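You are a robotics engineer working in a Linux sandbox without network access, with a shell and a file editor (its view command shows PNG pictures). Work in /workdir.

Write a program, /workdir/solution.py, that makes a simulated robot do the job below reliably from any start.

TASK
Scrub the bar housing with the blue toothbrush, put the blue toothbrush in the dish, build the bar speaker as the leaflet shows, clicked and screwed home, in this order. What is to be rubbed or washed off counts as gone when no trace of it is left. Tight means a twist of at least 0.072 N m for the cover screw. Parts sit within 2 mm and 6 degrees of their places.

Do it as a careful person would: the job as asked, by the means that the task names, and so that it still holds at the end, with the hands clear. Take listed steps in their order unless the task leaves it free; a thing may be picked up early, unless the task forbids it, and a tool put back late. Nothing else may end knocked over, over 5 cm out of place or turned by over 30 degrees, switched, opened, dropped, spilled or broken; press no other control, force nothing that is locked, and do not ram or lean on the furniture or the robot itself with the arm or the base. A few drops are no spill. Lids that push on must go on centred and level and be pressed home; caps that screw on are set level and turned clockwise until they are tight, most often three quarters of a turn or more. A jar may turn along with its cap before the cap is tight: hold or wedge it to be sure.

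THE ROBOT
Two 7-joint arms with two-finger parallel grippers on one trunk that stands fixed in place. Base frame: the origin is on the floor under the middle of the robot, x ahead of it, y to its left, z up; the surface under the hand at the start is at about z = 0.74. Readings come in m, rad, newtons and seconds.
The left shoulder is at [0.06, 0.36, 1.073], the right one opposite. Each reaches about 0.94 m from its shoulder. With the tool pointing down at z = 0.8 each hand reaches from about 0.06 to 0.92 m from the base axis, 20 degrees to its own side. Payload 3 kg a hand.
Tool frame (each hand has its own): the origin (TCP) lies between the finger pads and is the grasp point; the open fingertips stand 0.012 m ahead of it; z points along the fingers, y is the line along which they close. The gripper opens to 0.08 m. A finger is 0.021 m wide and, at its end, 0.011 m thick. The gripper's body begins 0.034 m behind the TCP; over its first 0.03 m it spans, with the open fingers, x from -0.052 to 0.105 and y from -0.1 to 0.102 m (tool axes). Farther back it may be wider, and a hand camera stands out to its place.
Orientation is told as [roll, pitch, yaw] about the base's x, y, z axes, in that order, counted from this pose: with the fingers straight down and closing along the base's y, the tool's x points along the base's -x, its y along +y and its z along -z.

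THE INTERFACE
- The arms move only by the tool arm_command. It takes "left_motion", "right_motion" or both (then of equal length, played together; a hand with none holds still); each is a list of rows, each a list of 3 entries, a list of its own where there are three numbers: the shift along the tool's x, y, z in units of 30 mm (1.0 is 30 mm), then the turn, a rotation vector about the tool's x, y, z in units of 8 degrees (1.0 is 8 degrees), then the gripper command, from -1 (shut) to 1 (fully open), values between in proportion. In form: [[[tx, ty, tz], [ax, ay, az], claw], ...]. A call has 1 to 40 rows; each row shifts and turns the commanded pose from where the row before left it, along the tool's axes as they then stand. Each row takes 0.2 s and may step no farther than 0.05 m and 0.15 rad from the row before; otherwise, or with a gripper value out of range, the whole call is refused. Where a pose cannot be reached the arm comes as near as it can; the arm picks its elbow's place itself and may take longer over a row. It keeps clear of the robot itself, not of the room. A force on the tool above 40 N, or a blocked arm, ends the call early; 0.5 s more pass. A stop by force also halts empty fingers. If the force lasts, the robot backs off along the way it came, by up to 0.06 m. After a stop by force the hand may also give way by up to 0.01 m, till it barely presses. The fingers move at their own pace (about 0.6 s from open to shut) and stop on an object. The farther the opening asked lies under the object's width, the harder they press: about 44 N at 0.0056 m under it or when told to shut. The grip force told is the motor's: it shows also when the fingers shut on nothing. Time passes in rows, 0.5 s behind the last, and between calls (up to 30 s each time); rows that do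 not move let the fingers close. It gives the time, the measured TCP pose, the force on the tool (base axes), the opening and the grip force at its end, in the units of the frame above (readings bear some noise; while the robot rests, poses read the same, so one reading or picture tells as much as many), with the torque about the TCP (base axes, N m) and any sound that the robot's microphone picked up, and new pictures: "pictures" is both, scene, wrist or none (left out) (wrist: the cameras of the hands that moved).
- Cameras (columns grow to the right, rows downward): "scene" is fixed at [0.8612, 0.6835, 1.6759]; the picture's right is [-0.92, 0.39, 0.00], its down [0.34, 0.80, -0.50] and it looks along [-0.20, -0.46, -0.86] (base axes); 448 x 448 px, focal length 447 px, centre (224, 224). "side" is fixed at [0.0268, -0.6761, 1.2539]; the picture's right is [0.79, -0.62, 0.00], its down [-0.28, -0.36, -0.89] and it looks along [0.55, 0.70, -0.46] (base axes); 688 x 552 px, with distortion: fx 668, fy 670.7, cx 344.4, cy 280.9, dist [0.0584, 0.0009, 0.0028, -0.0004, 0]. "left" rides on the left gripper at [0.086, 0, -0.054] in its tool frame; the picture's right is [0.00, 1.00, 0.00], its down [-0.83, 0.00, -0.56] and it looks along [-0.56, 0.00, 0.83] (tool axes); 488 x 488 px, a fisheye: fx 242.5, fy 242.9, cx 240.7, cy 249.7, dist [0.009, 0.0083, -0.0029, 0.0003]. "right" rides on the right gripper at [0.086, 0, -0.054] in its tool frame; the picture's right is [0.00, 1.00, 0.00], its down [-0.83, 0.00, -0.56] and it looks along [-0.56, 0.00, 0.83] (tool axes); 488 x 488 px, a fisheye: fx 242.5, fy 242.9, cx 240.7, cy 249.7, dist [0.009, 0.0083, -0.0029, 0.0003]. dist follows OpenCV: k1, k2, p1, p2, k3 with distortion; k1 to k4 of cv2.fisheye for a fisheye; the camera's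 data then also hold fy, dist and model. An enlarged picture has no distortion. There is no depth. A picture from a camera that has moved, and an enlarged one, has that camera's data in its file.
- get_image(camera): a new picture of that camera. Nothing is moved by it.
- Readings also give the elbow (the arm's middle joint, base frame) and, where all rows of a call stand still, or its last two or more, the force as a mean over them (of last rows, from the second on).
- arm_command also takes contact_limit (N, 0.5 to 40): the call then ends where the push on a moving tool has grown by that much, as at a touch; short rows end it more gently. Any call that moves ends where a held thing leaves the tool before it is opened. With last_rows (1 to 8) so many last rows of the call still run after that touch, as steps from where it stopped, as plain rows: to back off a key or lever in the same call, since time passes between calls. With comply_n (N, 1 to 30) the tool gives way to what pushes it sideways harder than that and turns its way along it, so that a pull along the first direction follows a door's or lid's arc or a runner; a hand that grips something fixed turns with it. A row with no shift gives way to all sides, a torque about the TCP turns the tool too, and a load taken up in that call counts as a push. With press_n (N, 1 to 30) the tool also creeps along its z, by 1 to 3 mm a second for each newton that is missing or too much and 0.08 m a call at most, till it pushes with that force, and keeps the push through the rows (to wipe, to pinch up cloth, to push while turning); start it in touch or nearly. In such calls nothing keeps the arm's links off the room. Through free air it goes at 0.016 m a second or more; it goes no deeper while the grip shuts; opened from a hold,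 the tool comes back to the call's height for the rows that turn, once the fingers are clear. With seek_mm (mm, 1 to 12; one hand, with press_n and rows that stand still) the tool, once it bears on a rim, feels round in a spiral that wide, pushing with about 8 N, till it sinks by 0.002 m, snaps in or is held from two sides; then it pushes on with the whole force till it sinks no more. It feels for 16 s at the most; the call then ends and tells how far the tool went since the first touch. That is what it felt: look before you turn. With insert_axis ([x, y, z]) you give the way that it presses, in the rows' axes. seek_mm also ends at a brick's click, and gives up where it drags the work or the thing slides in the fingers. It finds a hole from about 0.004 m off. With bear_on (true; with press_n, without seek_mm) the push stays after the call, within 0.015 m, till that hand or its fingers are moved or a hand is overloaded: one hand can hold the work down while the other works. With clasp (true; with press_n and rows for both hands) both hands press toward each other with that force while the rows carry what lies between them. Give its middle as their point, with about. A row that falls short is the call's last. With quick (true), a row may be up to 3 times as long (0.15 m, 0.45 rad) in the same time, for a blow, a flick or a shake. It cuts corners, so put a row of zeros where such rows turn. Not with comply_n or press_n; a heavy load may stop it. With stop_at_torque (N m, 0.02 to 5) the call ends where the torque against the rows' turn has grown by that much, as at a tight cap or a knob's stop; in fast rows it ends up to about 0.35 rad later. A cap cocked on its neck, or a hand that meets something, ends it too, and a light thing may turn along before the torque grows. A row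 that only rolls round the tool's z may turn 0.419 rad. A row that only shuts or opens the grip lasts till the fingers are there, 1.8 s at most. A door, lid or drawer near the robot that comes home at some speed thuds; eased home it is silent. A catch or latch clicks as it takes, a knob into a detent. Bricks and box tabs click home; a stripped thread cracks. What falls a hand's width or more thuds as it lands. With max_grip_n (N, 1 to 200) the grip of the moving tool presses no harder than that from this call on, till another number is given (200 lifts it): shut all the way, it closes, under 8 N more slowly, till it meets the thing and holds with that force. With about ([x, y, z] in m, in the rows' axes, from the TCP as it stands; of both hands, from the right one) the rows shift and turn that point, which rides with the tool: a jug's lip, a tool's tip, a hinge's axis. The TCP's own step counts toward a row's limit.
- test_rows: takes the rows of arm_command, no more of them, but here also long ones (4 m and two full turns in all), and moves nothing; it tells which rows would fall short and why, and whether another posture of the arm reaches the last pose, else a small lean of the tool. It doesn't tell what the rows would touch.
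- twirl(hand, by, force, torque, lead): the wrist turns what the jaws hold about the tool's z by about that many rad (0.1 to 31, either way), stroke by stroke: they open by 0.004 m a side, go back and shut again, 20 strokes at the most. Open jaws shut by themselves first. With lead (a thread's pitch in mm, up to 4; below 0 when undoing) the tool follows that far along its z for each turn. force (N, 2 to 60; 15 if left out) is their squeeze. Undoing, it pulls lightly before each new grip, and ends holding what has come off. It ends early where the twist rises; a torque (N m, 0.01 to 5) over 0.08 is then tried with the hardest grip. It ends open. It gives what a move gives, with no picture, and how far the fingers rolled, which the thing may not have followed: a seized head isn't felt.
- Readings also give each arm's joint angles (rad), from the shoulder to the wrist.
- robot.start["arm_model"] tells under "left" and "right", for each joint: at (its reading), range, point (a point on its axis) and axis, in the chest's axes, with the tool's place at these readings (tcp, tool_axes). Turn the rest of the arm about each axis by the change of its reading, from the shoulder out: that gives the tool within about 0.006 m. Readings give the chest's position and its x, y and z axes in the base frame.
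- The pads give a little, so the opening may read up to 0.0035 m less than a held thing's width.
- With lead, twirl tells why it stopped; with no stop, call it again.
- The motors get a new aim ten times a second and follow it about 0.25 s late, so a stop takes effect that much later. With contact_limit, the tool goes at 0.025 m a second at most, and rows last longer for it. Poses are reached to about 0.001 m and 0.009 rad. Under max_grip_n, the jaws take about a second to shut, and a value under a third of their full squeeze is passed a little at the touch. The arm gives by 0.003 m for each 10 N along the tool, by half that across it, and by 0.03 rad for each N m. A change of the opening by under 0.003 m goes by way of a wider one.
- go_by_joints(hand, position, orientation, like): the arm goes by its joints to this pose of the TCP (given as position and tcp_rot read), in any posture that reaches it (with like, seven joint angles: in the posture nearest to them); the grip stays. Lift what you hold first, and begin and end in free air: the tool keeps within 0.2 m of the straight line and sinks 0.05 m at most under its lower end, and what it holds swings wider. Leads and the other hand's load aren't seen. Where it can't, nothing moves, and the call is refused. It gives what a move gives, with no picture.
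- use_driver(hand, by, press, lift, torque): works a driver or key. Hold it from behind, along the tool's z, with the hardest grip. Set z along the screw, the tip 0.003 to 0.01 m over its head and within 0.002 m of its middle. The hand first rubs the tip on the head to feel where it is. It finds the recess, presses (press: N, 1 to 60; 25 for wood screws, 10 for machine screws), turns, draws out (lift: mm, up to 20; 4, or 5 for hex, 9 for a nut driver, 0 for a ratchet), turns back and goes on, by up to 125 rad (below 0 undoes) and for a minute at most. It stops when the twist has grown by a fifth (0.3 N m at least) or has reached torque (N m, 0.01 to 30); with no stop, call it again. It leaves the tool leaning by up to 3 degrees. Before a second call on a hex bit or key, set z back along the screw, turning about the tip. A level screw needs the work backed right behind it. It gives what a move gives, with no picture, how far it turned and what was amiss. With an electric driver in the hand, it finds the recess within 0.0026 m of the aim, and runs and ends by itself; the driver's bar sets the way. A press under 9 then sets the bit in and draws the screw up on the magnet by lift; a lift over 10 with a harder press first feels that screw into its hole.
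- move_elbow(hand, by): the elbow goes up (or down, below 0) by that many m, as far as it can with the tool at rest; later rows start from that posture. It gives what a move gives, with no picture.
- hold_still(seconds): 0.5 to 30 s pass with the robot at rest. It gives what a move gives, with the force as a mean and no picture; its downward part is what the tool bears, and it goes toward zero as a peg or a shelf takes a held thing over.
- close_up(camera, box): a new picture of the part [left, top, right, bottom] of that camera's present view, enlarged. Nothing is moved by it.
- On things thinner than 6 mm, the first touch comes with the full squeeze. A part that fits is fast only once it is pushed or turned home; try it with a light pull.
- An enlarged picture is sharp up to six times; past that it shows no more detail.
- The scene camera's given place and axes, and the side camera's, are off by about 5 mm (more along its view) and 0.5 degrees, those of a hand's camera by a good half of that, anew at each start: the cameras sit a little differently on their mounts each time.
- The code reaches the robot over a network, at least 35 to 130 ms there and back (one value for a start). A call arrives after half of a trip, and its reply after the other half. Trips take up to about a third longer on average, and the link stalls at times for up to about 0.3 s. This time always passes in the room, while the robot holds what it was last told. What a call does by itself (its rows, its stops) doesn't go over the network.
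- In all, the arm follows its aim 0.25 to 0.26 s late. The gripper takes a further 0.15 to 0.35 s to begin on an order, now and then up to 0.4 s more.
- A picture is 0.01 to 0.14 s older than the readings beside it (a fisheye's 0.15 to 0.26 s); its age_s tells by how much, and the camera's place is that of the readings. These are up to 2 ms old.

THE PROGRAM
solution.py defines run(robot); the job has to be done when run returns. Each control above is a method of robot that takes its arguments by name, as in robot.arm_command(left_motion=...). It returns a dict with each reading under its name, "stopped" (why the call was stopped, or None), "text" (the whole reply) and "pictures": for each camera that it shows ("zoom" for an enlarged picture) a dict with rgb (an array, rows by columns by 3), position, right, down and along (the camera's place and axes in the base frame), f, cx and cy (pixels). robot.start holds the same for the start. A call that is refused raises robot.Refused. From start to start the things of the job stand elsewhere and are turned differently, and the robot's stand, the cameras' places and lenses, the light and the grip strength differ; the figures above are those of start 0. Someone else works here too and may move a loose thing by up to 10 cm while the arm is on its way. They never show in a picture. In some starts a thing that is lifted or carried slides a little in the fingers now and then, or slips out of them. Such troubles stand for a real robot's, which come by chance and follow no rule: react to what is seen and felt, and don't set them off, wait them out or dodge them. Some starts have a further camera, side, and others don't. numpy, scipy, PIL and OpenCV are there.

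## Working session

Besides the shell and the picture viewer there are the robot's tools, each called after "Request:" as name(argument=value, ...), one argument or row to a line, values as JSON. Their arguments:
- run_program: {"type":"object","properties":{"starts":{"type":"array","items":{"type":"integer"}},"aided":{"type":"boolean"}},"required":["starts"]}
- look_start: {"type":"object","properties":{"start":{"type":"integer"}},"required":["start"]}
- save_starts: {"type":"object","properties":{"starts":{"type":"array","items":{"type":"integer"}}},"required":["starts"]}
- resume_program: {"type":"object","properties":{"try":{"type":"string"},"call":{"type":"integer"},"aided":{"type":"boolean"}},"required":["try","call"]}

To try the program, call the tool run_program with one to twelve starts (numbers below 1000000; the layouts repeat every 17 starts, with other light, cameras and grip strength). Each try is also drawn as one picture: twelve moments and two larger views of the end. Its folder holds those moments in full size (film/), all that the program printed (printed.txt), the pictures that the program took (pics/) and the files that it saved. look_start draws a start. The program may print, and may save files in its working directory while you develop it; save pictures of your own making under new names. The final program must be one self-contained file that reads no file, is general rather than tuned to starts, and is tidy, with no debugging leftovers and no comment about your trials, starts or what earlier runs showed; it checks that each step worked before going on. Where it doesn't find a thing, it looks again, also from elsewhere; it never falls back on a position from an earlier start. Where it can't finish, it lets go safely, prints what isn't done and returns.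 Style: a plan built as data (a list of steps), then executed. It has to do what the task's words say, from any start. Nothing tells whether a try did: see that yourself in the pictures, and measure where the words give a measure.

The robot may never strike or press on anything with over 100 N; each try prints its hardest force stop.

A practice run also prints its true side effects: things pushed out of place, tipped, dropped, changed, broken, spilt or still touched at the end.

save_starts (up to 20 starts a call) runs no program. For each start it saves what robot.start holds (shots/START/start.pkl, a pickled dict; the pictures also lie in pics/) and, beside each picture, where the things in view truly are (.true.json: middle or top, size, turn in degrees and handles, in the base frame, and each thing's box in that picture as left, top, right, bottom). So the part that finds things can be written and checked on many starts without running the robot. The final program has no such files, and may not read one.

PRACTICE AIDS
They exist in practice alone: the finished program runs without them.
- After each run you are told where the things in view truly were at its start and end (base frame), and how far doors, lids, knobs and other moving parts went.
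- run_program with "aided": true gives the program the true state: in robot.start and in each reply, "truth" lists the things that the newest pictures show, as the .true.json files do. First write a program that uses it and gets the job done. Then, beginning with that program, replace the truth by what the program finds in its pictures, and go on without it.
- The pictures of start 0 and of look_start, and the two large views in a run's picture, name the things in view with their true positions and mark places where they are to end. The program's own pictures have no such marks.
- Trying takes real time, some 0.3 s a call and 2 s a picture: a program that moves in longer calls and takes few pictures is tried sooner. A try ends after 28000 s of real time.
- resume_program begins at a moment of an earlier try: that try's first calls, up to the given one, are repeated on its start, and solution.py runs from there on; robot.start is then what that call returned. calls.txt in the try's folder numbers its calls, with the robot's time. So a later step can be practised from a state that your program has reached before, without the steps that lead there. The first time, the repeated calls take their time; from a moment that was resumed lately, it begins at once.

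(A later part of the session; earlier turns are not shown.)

Request:
run_program(
  starts=[0],
  aided=true,
)

```text
start 0: the program ran to its end; ended at 234 s after 108 calls; force stops 0; side effects: none; picture: runs/037_start0/film.png
truly, at the start (base frame, m): blue toothbrush middle [0.76, 0.229, 0.758], turned -90.0 degrees; bar housing middle [0.515, 0.07, 0.764], turned -90.0 degrees; bar dish top [0.775, -0.015, 0.744], turned -90.0 degrees; bar cover middle [0.659, 0.106, 0.754], turned -90.0 degrees; driver gasket middle [0.484, 0.463, 0.752], turned -92.0 degrees; bar driver middle [0.666, 0.408, 0.753], turned 30.0 degrees; bass tube middle [0.628, 0.512, 0.755], turned -124.0 degrees; driver gasket middle [0.48, 0.369, 0.752], turned -90.0 degrees; bar driver middle [0.724, 0.572, 0.753], turned 50.0 degrees; bass tube middle [0.783, 0.385, 0.755], turned 30.0 degrees; bar battery middle [0.553, -0.242, 0.749], turned -18.0 degrees; main board middle [0.446, -0.249, 0.754], turned 166.0 degrees; driver clamp middle [0.423, 0.151, 0.751], turned -94.0 degrees; rubber foot middle [0.526, -0.362, 0.747], turned -3.0 degrees; driver clamp middle [0.887, 0.376, 0.751], turned -130.0 degrees; rubber foot middle [0.481, -0.375, 0.747], turned -113.0 degrees
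truly, at the end (base frame, m): blue toothbrush middle [0.76, 0.229, 0.758], turned -90.0 degrees; bar housing middle [0.515, 0.07, 0.764], turned -90.0 degrees; bar dish top [0.775, -0.015, 0.744], turned -90.0 degrees; bar cover middle [0.659, 0.106, 0.754], turned -90.0 degrees; driver gasket middle [0.484, 0.463, 0.752], turned -92.0 degrees; bar driver middle [0.666, 0.408, 0.753], turned 30.0 degrees; bass tube middle [0.628, 0.512, 0.755], turned -124.0 degrees; driver gasket middle [0.48, 0.369, 0.752], turned -90.0 degrees; bar driver middle [0.724, 0.572, 0.753], turned 50.0 degrees; bass tube middle [0.783, 0.385, 0.755], turned 30.0 degrees; bar battery middle [0.553, -0.242, 0.749], turned -18.0 degrees; main board middle [0.446, -0.249, 0.754], turned 166.0 degrees; driver clamp middle [0.423, 0.151, 0.751], turned -94.0 degrees; rubber foot middle [0.526, -0.362, 0.747], turned -3.0 degrees; driver clamp middle [0.887, 0.376, 0.751], turned -130.0 degrees; rubber foot middle [0.481, -0.375, 0.747], turned -113.0 degrees
scrub the housing: neither hand can take the toothbrush as it lies
scrub the housing: neither hand can take the toothbrush as it lies
scrub the housing: neither hand can take the toothbrush as it lies
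scrub the housing: neither hand can take the toothbrush as it lies
scrub the housing: neither hand can take the toothbrush as it lies
FAILED at 1 scrub the housing
calls 108 sim 234.0 real 317
```

```bash
cd /workdir; grep -v "   \. " runs/037_start0/log.txt | cut -c1-260 | head -60
```

```text
   0    0    0 STEP 0 look around
   2    2    3   pic v001 left
   4    3    5   pic v002 right
   4    3    7   search housing in its nest | [514.4  70.8  -0.    0.   -0.    0.1] e0.65 c0.81 q0.56 v002
   8   14   17   pic v003 left
  11   19   22   pic v004 left
  14   26   29   pic v005 left
  17   31   35   pic v006 left
  20   36   39   pic v007 left
  23   42   46   pic v008 left
  27   52   56   pic v009 right
  30   57   62   pic v010 right
  33   61   66   pic v011 right
  36   67   72   pic v012 right
  36   67   74   search tool block | [ 719.8 -263.6    0.    -0.     0.     0.6] e0.34 c0.75 q0.28 v012
  40   79   85   pic v013 left
  43   83   89   pic v014 left
  46   88   94   pic v015 left
  49   92  100   pic v016 left
  52   96  104   pic v017 left
  55  101  109   pic v018 left
  59  111  119   pic v019 right
  62  117  125   pic v020 right
  65  121  130   pic v021 right
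  68  125  135   pic v022 right
  68  125  137   search tool block | [ 719.6 -265.8    0.    -0.    -0.  -179.5] e0.41 c0.82 q0.34 v022
  68  125  140   search leaflet | [854.6  56.1   0.    0.    0.    7.3] e0.62 c0.70 q0.48 v022
  71  137  150   pic v023 right
  74  144  156   pic v024 right
  77  148  160   pic v025 right
  80  153  165   pic v026 right
  80  153  166   calib right [0.5, -2.18, 2.99, -0.06, 0.03, 0.06] [515.   69.9  -0.7   0.   -0.    0. ]
  84  166  177   pic v027 left
  87  172  183   pic v028 left
  90  176  186   pic v029 left
  93  181  191   pic v030 left
  93  181  192   calib left [-0.22, 0.43, -1.06, -0.1, -0.18, 0.13] [514.7  70.   -0.6   0.   -0.1  -0.1]
  93  181  192   fit tool block [ 719.9 -264.8    0.     0.     0.    -0. ] d [ 0.3  1.1 -0.  -0.   0.  -0.5] e0.71 c0.96 o1.00 n3915  v020 v021 v022
  93  181  200   search cover | [658.6 106.   -0.2  -0.1  -0.  179.5] e0.57 c0.98 q0.56 v022
  93  181  202   search dish | [775.1 -14.5  -0.1   0.   -0.   -0.1] e0.82 c0.97 q0.80 v022
  93  181  212   search main board | [ 446.7 -249.     6.8    9.4    1.9 -103.8] e0.69 c0.92 q0.58 v022
  93  181  219   search toothbrush | [760.3 229.9   9.4  -0.    0.2  -0.1] e0.81 c0.93 q0.73 v022
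  93  181  223   search battery | [ 555.9 -243.     1.2  -12.     4.3   72.3] e0.57 c0.88 q0.47 v022
  93  181  225   search bass tube | [628.1 512.4  -0.   -0.    0.   -0. ] e0.67 c0.92 q0.61 | [783. 385.  -0.  -0.   0.  -0.] e0.65 c0.80 q0.54 v022
  93  181  241   search driver | [723.8 573.2  -1.1   0.5  -0.5 139.7] e0.62 c0.83 q0.48 | [ 666.7  408.7   -0.5    0.7    0.3 -150.2] e0.60 c0.83 q0.43 | [ 484.2  463.8    3.6   -8.5   14.  -171.4] e0.37 c0.43 q0.14 | [478.8 370.3   2.9 -11.6  20.3 -46.2] e0.
  93  181  245   search clamp | [887.3 376.   -1.3   0.    0.5 139.6] e0.82 c0.99 q0.77 | [417.9 152.7   1.5   2.7  14.3  -3.4] e0.67 c0.97 q0.59 v022
  93  181  247   search gasket | [479.7 369.4  11.    0.7   0.2   0. ] e0.66 c0.87 q0.55 | [483.8 463.9  10.2  -0.5  -0.1   0. ] e0.65 c0.87 q0.53 v022
  93  181  250   search blue plug | [ 613.  -159.5    0.    -0.    -0.   136.9] e0.64 c0.87 q0.57 v022
  93  181  260   search rubber foot | [ 480.5 -373.9   -0.     0.     0.     0. ] e0.66 c0.90 q0.61 | [ 525.6 -360.7   -0.     0.     0.     0. ] e0.64 c0.88 q0.59 v022
  93  181  267   search screw | [ 519.5 -315.9    0.     0.     0.     0. ] e0.56 c0.89 q0.52 | [ 530.9 -408.5   -0.    -0.     0.     0. ] e0.49 c0.77 q0.41 | [ 508.1 -208.8    1.8   -1.4    3.    -0. ] e0.51 c0.85 q0.41 | [ 670.8 -128.9   -0.     0.     0.  
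  93  181  267 STEP 1 scrub the housing
  93  181  268   dirt 1289 [-28.  -72.   12.7] [ 28.  -36.   12.7]
  96  216  292   pic v031 left
  96  216  293   search toothbrush | [760.1 228.1   6.6   0.2   0.   -0.1] e0.83 c0.96 q0.77 v031
  96  216  293   grasp toothbrush left none
  96  216  293   grasp toothbrush right none
  96  216  293 SETBACK neither hand can take the toothbrush as it lies
  99  221  297   pic v032 left
  99  221  298   search toothbrush | [760.1 228.3   6.7   0.2   0.   -0.1] e0.84 c0.96 q0.77 v032
  99  221  299   grasp toothbrush left none
```

```bash
cd /workdir; ls; wc -l src/*.py dev/*.py
```

```text
dev
pics
runs
shots
solution.py
src
start0
   179 src/1_geometry.py
   196 src/2_things.py
    53 src/3_relief.py
   383 src/4_vision.py
   175 src/5_arms.py
   123 src/6_plans.py
   273 src/7_bench.py
   221 src/8_job.py
    42 dev/ba0.py
    27 dev/ba1.py
    28 dev/ba2.py
   175 dev/lib0.py
  1617 dev/main.py
    29 dev/meas.py
     8 dev/mont.py
    21 dev/mosaic.py
     7 dev/sh.py
    12 dev/ts.py
    29 dev/viz.py
    93 dev/vt.py
    76 dev/wrap.py
  3767 total
```

```bash
cd /workdir; cat src/1_geometry.py src/2_things.py
```

```text
"""Scrub the bar housing, put the toothbrush in the dish, and build the bar speaker.

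Every thing has a model made of convex solids. The models serve to find the things in the pictures of the hand
cameras, to measure their poses by their edges, and to keep the hands clear of them. The job is the list PLAN.
Lengths are in mm, angles in degrees and forces in N; poses are 4 x 4 matrices in the base frame.
"""
from dataclasses import dataclass, field, replace
from functools import cache, cached_property
from itertools import combinations, product

import cv2
import numpy as np
from numpy.linalg import inv, norm
from scipy.spatial import ConvexHull
from scipy.spatial.transform import Rotation

TABLE = 740.0
UP = np.array([0.0, 0.0, 1.0])
CREASE = 40  # a sharper bend between two faces shows as a line


# ---------------------------------------------------------------------------------------------------------------------
# Geometry

def frame(position=(0, 0, 0), axes=np.eye(3)):
    result = np.eye(4)
    result[:3, :3], result[:3, 3] = axes, position
    return result


def pose(x=0, y=0, z=0, roll=0, pitch=0, yaw=0):
    return frame((x, y, z), Rotation.from_euler("xyz", [roll, pitch, yaw], degrees=True).as_matrix())


def carried(by, points):
    """Points of the frame `by`, told in its parent frame; `by` may be a stack of frames."""
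    by = np.asarray(by)
    moved = np.asarray(points) @ np.swapaxes(by[..., :3, :3], -1, -2)
    return moved + (by[:3, 3] if by.ndim == 2 else by[..., None, :3, 3])


def nudged(start, change):
    """A pose shifted by change[:3] and turned about its own origin by the rotation vector change[3:]."""
    change = np.array(change, float)
    result = np.tile(start, change.shape[:-1] + (1, 1))
    result[..., :3, :3] = Rotation.from_rotvec(change[..., 3:], degrees=True).as_matrix() @ start[:3, :3]
    result[..., :3, 3] += change[..., :3]
    return result


def change_between(start, end):
    turn = Rotation.from_matrix(end[:3, :3] @ start[:3, :3].T).as_rotvec(degrees=True)
    return np.r_[end[:3, 3] - start[:3, 3], turn]


def raised(start, height):
    return frame(UP * height) @ start


def unit(vectors):
    return vectors / np.maximum(norm(vectors, axis=-1, keepdims=True), 1e-9)


def angle_between(a, b):
    return np.degrees(np.arccos(np.clip((unit(a) * unit(b)).sum(-1), -1, 1)))


def lots(count, columns=1):
    """Evenly spread numbers between 0 and 1."""
    return np.arange(count)[:, None] * np.sqrt([2, 3, 5, 7, 11, 13][:columns]) % 1


class Solid:
    """A convex body of one colour: the hull of some points. An unlined one shows no creases."""

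    def __init__(self, points, colour=None, lined=True):
        hull = ConvexHull(np.array(points, float))
        self.colour, self.lined = colour, lined
        self.corners = hull.points[hull.vertices]
        self.triangles, self.normals = hull.points[hull.simplices], hull.equations[:, :3]
        self.planes, face = np.unique(hull.equations.round(5) + 0.0, axis=0, return_inverse=True)
        self.edges = np.array([[*np.delete(self.triangles[i], k, axis=0), self.normals[i], self.normals[j]]
                               for i, neighbours in enumerate(hull.neighbors) for k, j in enumerate(neighbours)
                               if j > i and face[i] != face[j]])
        self.edges = self.edges[lined | (angle_between(self.edges[:, 2], self.edges[:, 3]) < CREASE)]


def circle(radius, z, at=(0, 0), span=(0, 360)):
    steps = max(2, round((span[1] - span[0]) / (10 if radius > 12 else 20)))
    angles = np.radians(np.linspace(*span, steps + 1))
    radius = radius * (1 + (angles[1] - angles[0]) ** 2 / 10)
    return np.c_[at[0] + radius * np.cos(angles), at[1] + radius * np.sin(angles), np.full(steps + 1, z)]


def oblong(half, z, at=(0, 0), corner=0):
    """The closed outline of a level rectangle, with rounded corners if `corner` gives their radius."""
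    signs = [(1, 1), (-1, 1), (-1, -1), (1, -1)]
    centres = [np.add(at, np.multiply(sign, np.subtract(half, corner))) for sign in signs]
    points = np.vstack([circle(corner, z, centre, (90 * k, 90 * k + 90)) if corner else [[*centre, z]]
                        for k, centre in enumerate(centres)])
    return np.vstack([points, points[:1]])


def drum(radius, heights, colour, at=(0, 0), top_radius=None, lined=True):
    return Solid(np.vstack([circle(radius, heights[0], at), circle(top_radius or radius, heights[1], at)]),
                 colour, lined)


def block(half, heights, colour, at=(0, 0), corner=0, lined=True):
    return Solid(np.vstack([oblong(half, z, at, corner) for z in heights]), colour, lined)


def pillow(half, heights, rounding, colour):
    """A block with all its edges rounded."""
    return Solid(np.vstack([oblong(np.subtract(half, rounding * (1 - np.cos(angle))), z, corner=rounding * np.cos(angle))
                            for angle in np.radians([0, 28, 56, 84]) for sag in [rounding * (1 - np.sin(angle))]
                            for z in (heights[0] + sag, heights[1] - sag)]), colour)


def line(points, facing=UP):
    """A line drawn on a surface."""
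    return np.array([[a, b, facing, facing] for a, b in zip(points[:-1], points[1:])], float)


class Shape:
    """Solids and lines in one frame, with sample points along their edges and on their skin."""

    def __init__(self, *pieces):
        self.solids = [piece for piece in pieces if isinstance(piece, Solid)]
        self.lines = [piece for piece in pieces if not isinstance(piece, Solid)]
        self.corners = np.vstack([solid.corners for solid in self.solids])
        self.middle = (self.corners.min(0) + self.corners.max(0)) / 2
        self.radius = norm(self.corners - self.middle, axis=1).max()
        self.planes = np.vstack([solid.planes for solid in self.solids])
        self.firsts = np.cumsum([0] + [len(solid.planes) for solid in self.solids[:-1]])

    @cached_property
    def edges(self):
        """Per sample: point, direction, the normals of both sides, length, whether it is a crease, and a lot."""
        edges = np.vstack([solid.edges for solid in self.solids] + self.lines)
        lengths = norm(edges[:, 1] - edges[:, 0], axis=1)
        counts = np.ceil(lengths / 1.2).astype(int)
        share = np.concatenate([(np.arange(count) + 0.5) / count for count in counts if count])
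        start, end, left, right = np.repeat(edges, counts, axis=0).transpose(1, 0, 2)
        bend = angle_between(left, right)
        return (start + (end - start) * share[:, None], unit(end - start), left, right,
                np.repeat(lengths / np.maximum(counts, 1), counts), (bend > CREASE) | (bend < 0.01),
                lots(len(share))[:, 0])

    @cached_property
    def skin(self):
        """Per sample: point, normal and the number of its solid."""
        triangles = np.vstack([solid.triangles for solid in self.solids])
        areas = np.cumsum(norm(np.cross(triangles[:, 1] - triangles[:, 0], triangles[:, 2] - triangles[:, 0]), axis=1))
        lot = lots(900, 3)
        chosen = np.searchsorted(areas, lot[:, 0] * areas[-1])
        weights = np.diff(np.sort(lot[:, 1:], axis=1), prepend=0, append=1)
        points = (triangles[chosen] * weights[..., None]).sum(1)
        normals = np.vstack([solid.normals for solid in self.solids])[chosen]
        owner = np.repeat(np.arange(len(self.solids)), [len(solid.triangles) for solid in self.solids])[chosen]
        bare = self.gap(points + 0.05 * normals) > 0
        return points[bare], normals[bare], owner[bare]

    def gap(self, points):
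        return np.maximum.reduceat(points @ self.planes[:, :3].T + self.planes[:, 3], self.firsts, axis=-1).min(-1)

    def hides(self, points, eye):
        """Which of the points the shape hides from the eye."""
        rays = eye - points
        along = np.clip(((self.middle - points) * rays).sum(1) / (rays * rays).sum(1), 0, 1)
        result = norm(points + rays * along[:, None] - self.middle, axis=1) < self.radius
        if result.any():
            here = (points[result] @ self.planes[:, :3].T + self.planes[:, 3] + 0.15).astype(np.float32)
            rise = (self.planes[:, :3] @ eye + self.planes[:, 3] + 0.15).astype(np.float32) - here
            crossing = -here / np.where(rise == 0, 1e-9, rise)
            enters = np.maximum.reduceat(np.where(rise < 0, crossing, 0), self.firsts, axis=1)
            leaves = np.minimum.reduceat(np.where(rise < 0, 1, crossing), self.firsts, axis=1)
            result[result] = (np.maximum(enters, 0) < np.minimum(leaves, 1)).any(1)
        return result
# ---------------------------------------------------------------------------------------------------------------------
# The things. Each stands upright on z = 0 of its frame, turned as it belongs in the housing, whose length is along y.

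# Ranges of red and blue against green and of brightness, as logarithms, with the mat's own taken off.
COLOURS = {
    "mat": [(-0.04, 0.05), (-0.04, 0.04), (-1.3, 0.5)],
    "tan": [(0.27, 0.44), (-0.54, -0.28), (-1.2, 0.3)],
    "dark": [(0.09, 0.25), (-0.16, -0.04), (-3.0, -0.55)],
    "grey": [(0.11, 0.18), (-0.12, -0.06), (-1.0, 0.05)],
    "white": [(0.10, 0.20), (-0.22, -0.09), (-0.4, 0.9)],
    "steel": [(0.07, 0.19), (-0.17, -0.04), (-1.0, 0.9)],
    "red": [(0.5, 1.7), (-0.35, 0.0), (-2.2, 0.2)],
    "green": [(-0.7, 0.0), (-0.66, -0.2), (-1.7, 0.2)],
    "purple": [(0.24, 0.7), (0.18, 0.8), (-1.5, 0.3)],
    "blue": [(-0.7, -0.03), (0.14, 0.8), (-1.7, 0.2)],
    "yellow": [(0.3, 0.5), (-1.5, -0.75), (-1.4, 0.2)],
}
SIGNS = (-1, 1)
QUARTERS = list(product(SIGNS, SIGNS))
STANDING = (pose(),)
LYING = pose(roll=90)
ALONG_X, ALONG_Y, ANY_YAW = (90, 270), (0, 180), tuple(range(0, 360, 15))


@dataclass(frozen=True)
class Grip:
    """How the pads take a thing from above: over which points, with which yaws, and how far down, best first."""
    tops: tuple
    width: float
    yaws: tuple
    bites: tuple
    tilts: tuple = (0, 10, -10, 20, -20, 30, -30, 38, -38, 45, -45, 51, -51)
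    force: float = 200


@dataclass(eq=False)
class Kind:
    name: str
    shape: Shape
    turns: int = 1  # how many times in a full turn about its z it is the same; 24 stands for round
    grip: Grip = None
    rests: tuple = STANDING  # the ways in which it may lie
    least: float = 0.3  # the quality that a fit must have


@dataclass(eq=False)
class Body:
    kind: Kind
    pose: np.ndarray
    views: tuple = ()  # the pictures that showed it where it now is

    @property
    def shape(self):
        return self.kind.shape

    @property
    def middle(self):
        return carried(self.pose, self.shape.middle)

    @property
    def corners(self):
        return carried(self.pose, self.shape.corners)

    def gap(self, points):
        return self.shape.gap(carried(inv(self.pose), points))

    def hides(self, points, eye):
        back = inv(self.pose)
        return self.shape.hides(carried(back, points), carried(back, eye))


SCREW_PLACES = [(38.5 * i, 181 * j) for i, j in QUARTERS]
BOARD_PINS = [(0, -29), (-19, 29), (19, 29)]
FLOOR, RIM = 12.5, 35.0


def housing_shape():
    pieces = [block((47.8, 199.7), (9, FLOOR), "dark", lined=False), line(oblong((45.4, 197.3), FLOOR)),
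              line(oblong((47.8, 199.7), RIM)), line(oblong((45.4, 197.3), RIM)),
              drum(20.7, (FLOOR, 19), "dark"), *(line(circle(radius, 19)) for radius in (18.7, 12.4, 10.5))]
    for side in SIGNS:
        pieces += [block((1.2, 199.7), (9, RIM), "dark", (46.6 * side, 0), lined=False),
                   block((47.8, 1.2), (9, RIM), "dark", (0, 198.5 * side), lined=False),
                   drum(7.5, (FLOOR, 22.5), "dark", (0, 181 * side), 6.7), line(circle(5.45, 22.5, (0, 181 * side))),
                   block((1.25, 12), (11, 21), "dark", (34.15 * side, 56))]
    for i, j in QUARTERS:
        post = (0, 118 * j + 36 * i)
        rib = [circle(radius, 24.4, span=(25, 65)) * (i, j, 1) for radius in (31.1, 33)]
        pieces += [drum(4.9, (11, 30.8), "dark", post), drum(2.45, (30.8, 39), "dark", post),
                   block((5.85, 1.25), (11, 21), "dark", (29.55 * i, 56 + 13.3 * j))]
        for seat in (np.array([0, 118 * side, 0]) for side in SIGNS):
            pieces += [Solid(np.vstack([*rib, *(arc * (1, 1, 0.5) for arc in rib)]) + seat, "dark", lined=False),
                       line(np.vstack([rib[0], rib[1][::-1], rib[0][:1]]) + seat)]
    for at in SCREW_PLACES:
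        pieces += [drum(5.45, (11, RIM), "dark", at), line(circle(2.65, RIM, at))]
    for at in BOARD_PINS:
        pieces += [drum(3.3, (11, 25.6), "dark", at), drum(1.55, (25.6, 31.2), "dark", at)]
    return Shape(*pieces)


def driver_shape():
    window = np.vstack([circle(25.6, 6.8, span=(-25, 25)), circle(19.6, 12.6, span=(-25, 25))[::-1]])
    windows = [carried(pose(yaw=yaw), window) for yaw in (0, 90, 180, 270)]
    return Shape(drum(29, (0, 3.1), "white"), drum(25.9, (3.1, 6.5), "steel"),
                 drum(25.5, (6.5, 12.5), "steel", top_radius=19.3, lined=False),
                 *(Solid(np.vstack([corners, corners - UP]), "dark") for corners in windows),
                 drum(18, (12.5, 15.7), "steel", lined=False), drum(18, (15.7, 22.8), "dark"),
                 drum(16.7, (22.8, 25.8), "white"), block((1.2, 9.5), (8, 17), "white", (23.3, 0)))


def brush_shape():
    """The brush lies along y with its head at -y and its bristles down; its axis is at z = 12."""
    profile = [(-62, 2.7, 2.3), (-42, 2.7, 2.4), (-20, 4.2, 3.5), (2, 6.4, 5.4), (16, 6.3, 5.4), (28, 5.6, 4.6),
               (58, 6.6, 5.6), (78, 6.3, 5.4), (88, 4.8, 4.0), (95.5, 1.5, 1.2)]
    rings = [circle(1, 0)[:, [0, 2, 1]] * (wide, 0, high) + (0, y, 12) for y, wide, high in profile]
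    head = [(side * x, y, z) for side in SIGNS for z in (9.6, 14.2)
            for x, y in [(2.7, -61), (6.2, -69), (6.2, -89.5), (3.7, -93.5)]]
    return Shape(*(Solid(np.vstack(pair), "blue" if k in (3, 6) else "white", lined=False)
                   for k, pair in enumerate(zip(rings, rings[1:]))),
                 Solid(head, "white"), block((5, 11.5), (0, 9.6), "steel", (0, -80)))


def electric_driver_shape():
    """The bit's tip is at z = 0."""
    arm = [(5.1, 1.15), (1.15, 1.15), (1.15, 5.1)]
    cross = [(i * x, j * y, 220) for i, j in [(1, 1), (-1, 1), (-1, -1), (1, -1)] for x, y in arm[::i * j]]
    panel = oblong((13.2, 36.6), 0, (0, 152.6))[:, [0, 2, 1]]
    return Shape(pillow((20.65, 20.65), (112, 220), 5, "blue"), line(cross + cross[:1]),
                 *(line(panel + (0, 20.7 * side, 0), (0, side, 0)) for side in SIGNS),
                 Solid(np.vstack([circle(14.2, 112), circle(14.2, 93), circle(7, 86)]), "dark", lined=False),
                 Solid(np.vstack([circle(3.3, 86), circle(3.3, 7), circle(0.8, 0)]), lined=False),
                 block((9, 4), (98.2, 106.2), "red", (-22, 0)))


HOUSING = Kind("housing", housing_shape(), least=0.2)
NEST = Kind("nest", Shape(
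    block((67.8, 221.8), (0, 7.2), "tan"), *(block((8, 149.7), (7.2, 21.4), "tan", (57.7 * side, 0)) for side in SIGNS),
    *(block((29.7, 9), (7.2, 21.4), "tan", (0, 210.9 * side)) for side in SIGNS)))
FULL_NEST = Kind("housing in its nest", Shape(
    *NEST.shape.solids, block((47.8, 199.7), (7.2, RIM), "dark", lined=False), line(oblong((47.8, 199.7), RIM))), 2)
BATTERY = Kind("battery", Shape(pillow((31.8, 11), (0, 18), 3, "purple")), 2,
               Grip([(x, 0, 15) for x in (0, 16, -16, 22, -22)], 22, ALONG_Y, (8, 6, 4)))
GASKET = Kind("gasket", Shape(
    *(Solid(np.vstack([circle(radius, z, span=(start, start + 20)) for radius in (23.9, 29) for z in (0, 5)]), "grey",
            lined=False) for start in range(0, 360, 20)),
    *(line(circle(radius, z)) for radius in (23.5, 29) for z in (0, 5))), 24, Grip([(0, 0, 5)], 58, ANY_YAW, (4.2,)))
DRIVER = Kind("driver", driver_shape(), 1, Grip([(0, 0, 22.8)], 36, ANY_YAW, (8, 6)))
BOARD = Kind("main board", Shape(
    block((25, 35), (0, 1.6), "green"), block((8, 9.75), (1.6, 14.8), "steel", (-9.1, 10)),
    block((5.1, 9.55), (1.6, 9), "white", (11, -8)), line(oblong((2.05, 6.6), 9, (11, -8))),
    *(line(circle(radius, 1.6, at)) for at in BOARD_PINS for radius in (2, 3.15))), 1,
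    Grip([(-9.1, 13, 14.8), (-9.1, 10, 14.8)], 16, ALONG_X, (9, 6.5, 4.5)))
PLUG = Kind("blue plug", Shape(block((5.95, 10.95), (6, 19.4), "blue"), block((1.8, 6), (0, 6), None),
                               block((3.9, 7), (19.4, 19.6), None)), 2, Grip([(0, 0, 19.4)], 22, ALONG_Y, (10, 7)))
CLAMP = Kind("clamp", Shape(block((7.9, 43), (13.8, 21.8), "white"),
                            *(drum(6.1, (0, 13.8), "steel", (0, 36 * side)) for side in SIGNS)), 2,
             Grip([(0, y, 21.8) for y in (0, 15, -15)], 16, ALONG_X, (7, 5)))
TUBE = Kind("bass tube", Shape(drum(11.45, (0, 31), "red"), line(circle(9.5, 31))), 24,
            Grip([(0, 0, 31)], 23, ANY_YAW, (12, 8)))
COVER = Kind("cover", Shape(
    block((47.9, 200), (4.3, 6.7), "dark"), block((27.85, 200), (6.7, 27.3), "dark"),
    block((15, 30), (27.3, 27.4), "white"), block((45, 197), (0, 4.3), None, lined=False),
    *(line(circle(3.4, 6.7, at)) for at in SCREW_PLACES), *(line(circle(4.4, 27.3, (0, 181 * side))) for side in SIGNS),
    *(line(oblong((17, 1.28), 27.3, (0, side * y))) for side in SIGNS for y in range(75, 146, 7))), 2,
    Grip([(0, 0, 27.3)], 55.7, ALONG_X, (15, 11)))
FOOT = Kind("rubber foot", Shape(
    Solid(np.vstack([circle(9, 5.2), circle(9, 13.4), circle(8.6, 14.5), circle(7.6, 15)]), "grey"),
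    drum(3.5, (0, 5.2), None)), 24, Grip([(0, 0, 14.5)], 18, ANY_YAW, (7.5, 5.5, 3.5)),
    rests=(pose(), LYING, pose(roll=45)))
SCREW = Kind("screw", Shape(Solid(np.vstack([circle(4.45, 9.7), circle(4.45, 12.7), circle(3.6, 13.8)]), "steel"),
                            drum(2.45, (0, 9.7), "steel"), line(circle(2.9, 13.8))), 24,
             Grip([(0, 0, 13.8)], 9, ANY_YAW, (5, 3.8), force=20), rests=(pose(), pose(roll=79)))
BRUSH = Kind("toothbrush", brush_shape(), 1, Grip([(0, 22, 16)], 12.5, (270,), (13.5, 10), tilts=(-20,)))
DISH = Kind("dish", Shape(
    block((32, 117), (0, 4), "white", corner=11, lined=False), line(oblong((35, 120), 16, corner=14)),
    *(block((2, 110), (0, 16), "white", (33 * side, 0), lined=False) for side in SIGNS),
    *(block((28, 2), (0, 16), "white", (0, 118 * side), lined=False) for side in SIGNS)), 2)
ELECTRIC_DRIVER = Kind("electric driver", electric_driver_shape(), 1,
                       Grip([(0, 0, 215)], 41.3, ALONG_Y, (28,), tilts=(0,)))
TOOL_BLOCK = Kind("tool block", Shape(block((35, 95), (0, 70), "tan"),
                                      *(line(circle(4.8, 70, (0, 42 * side))) for side in SIGNS)), 2)
HAND_DRIVER = Kind("hand driver", Shape(Solid(np.vstack([circle(11, 84), circle(16, 175), circle(11, 191)]), "yellow"),
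                                        drum(3.3, (0, 84), None)), 24)
LEAFLET = Kind("leaflet", Shape(Solid([(x, 210 * side, z) for side in SIGNS
                                       for x, z in [(0, 0), (150, 287), (150, 286), (0.5, 0)]], "white")), least=0.2)

PALM = Kind("palm", Shape(block((22, 103), (-112, -34), None), block((12, 16), (-80, -42), None, at=(-39, 0))))
FINGER = Kind("finger", Shape(
    block((9, 6), (-5.5, 12), None, at=(0, 6)),
    Solid([(x, y, z) for x in (-10.5, 10.5) for y, z in [(0, -5.5), (13, -5.5), (25, -21), (25, -34), (4, -34)]])))
MOUNT = frame((86, 0, -54), np.array([[0, 1, 0], [-0.8268, 0, -0.5625], [-0.5625, 0, 0.8268]]).T)
MOUNT_SPREAD = (2, 2, 2, 0.3, 0.3, 0.3)


def hand_bodies(tool, opening):
    return [Body(PALM, tool), *(Body(FINGER, tool @ pose(yaw=yaw) @ pose(y=opening / 2)) for yaw in (0, 180))]
```

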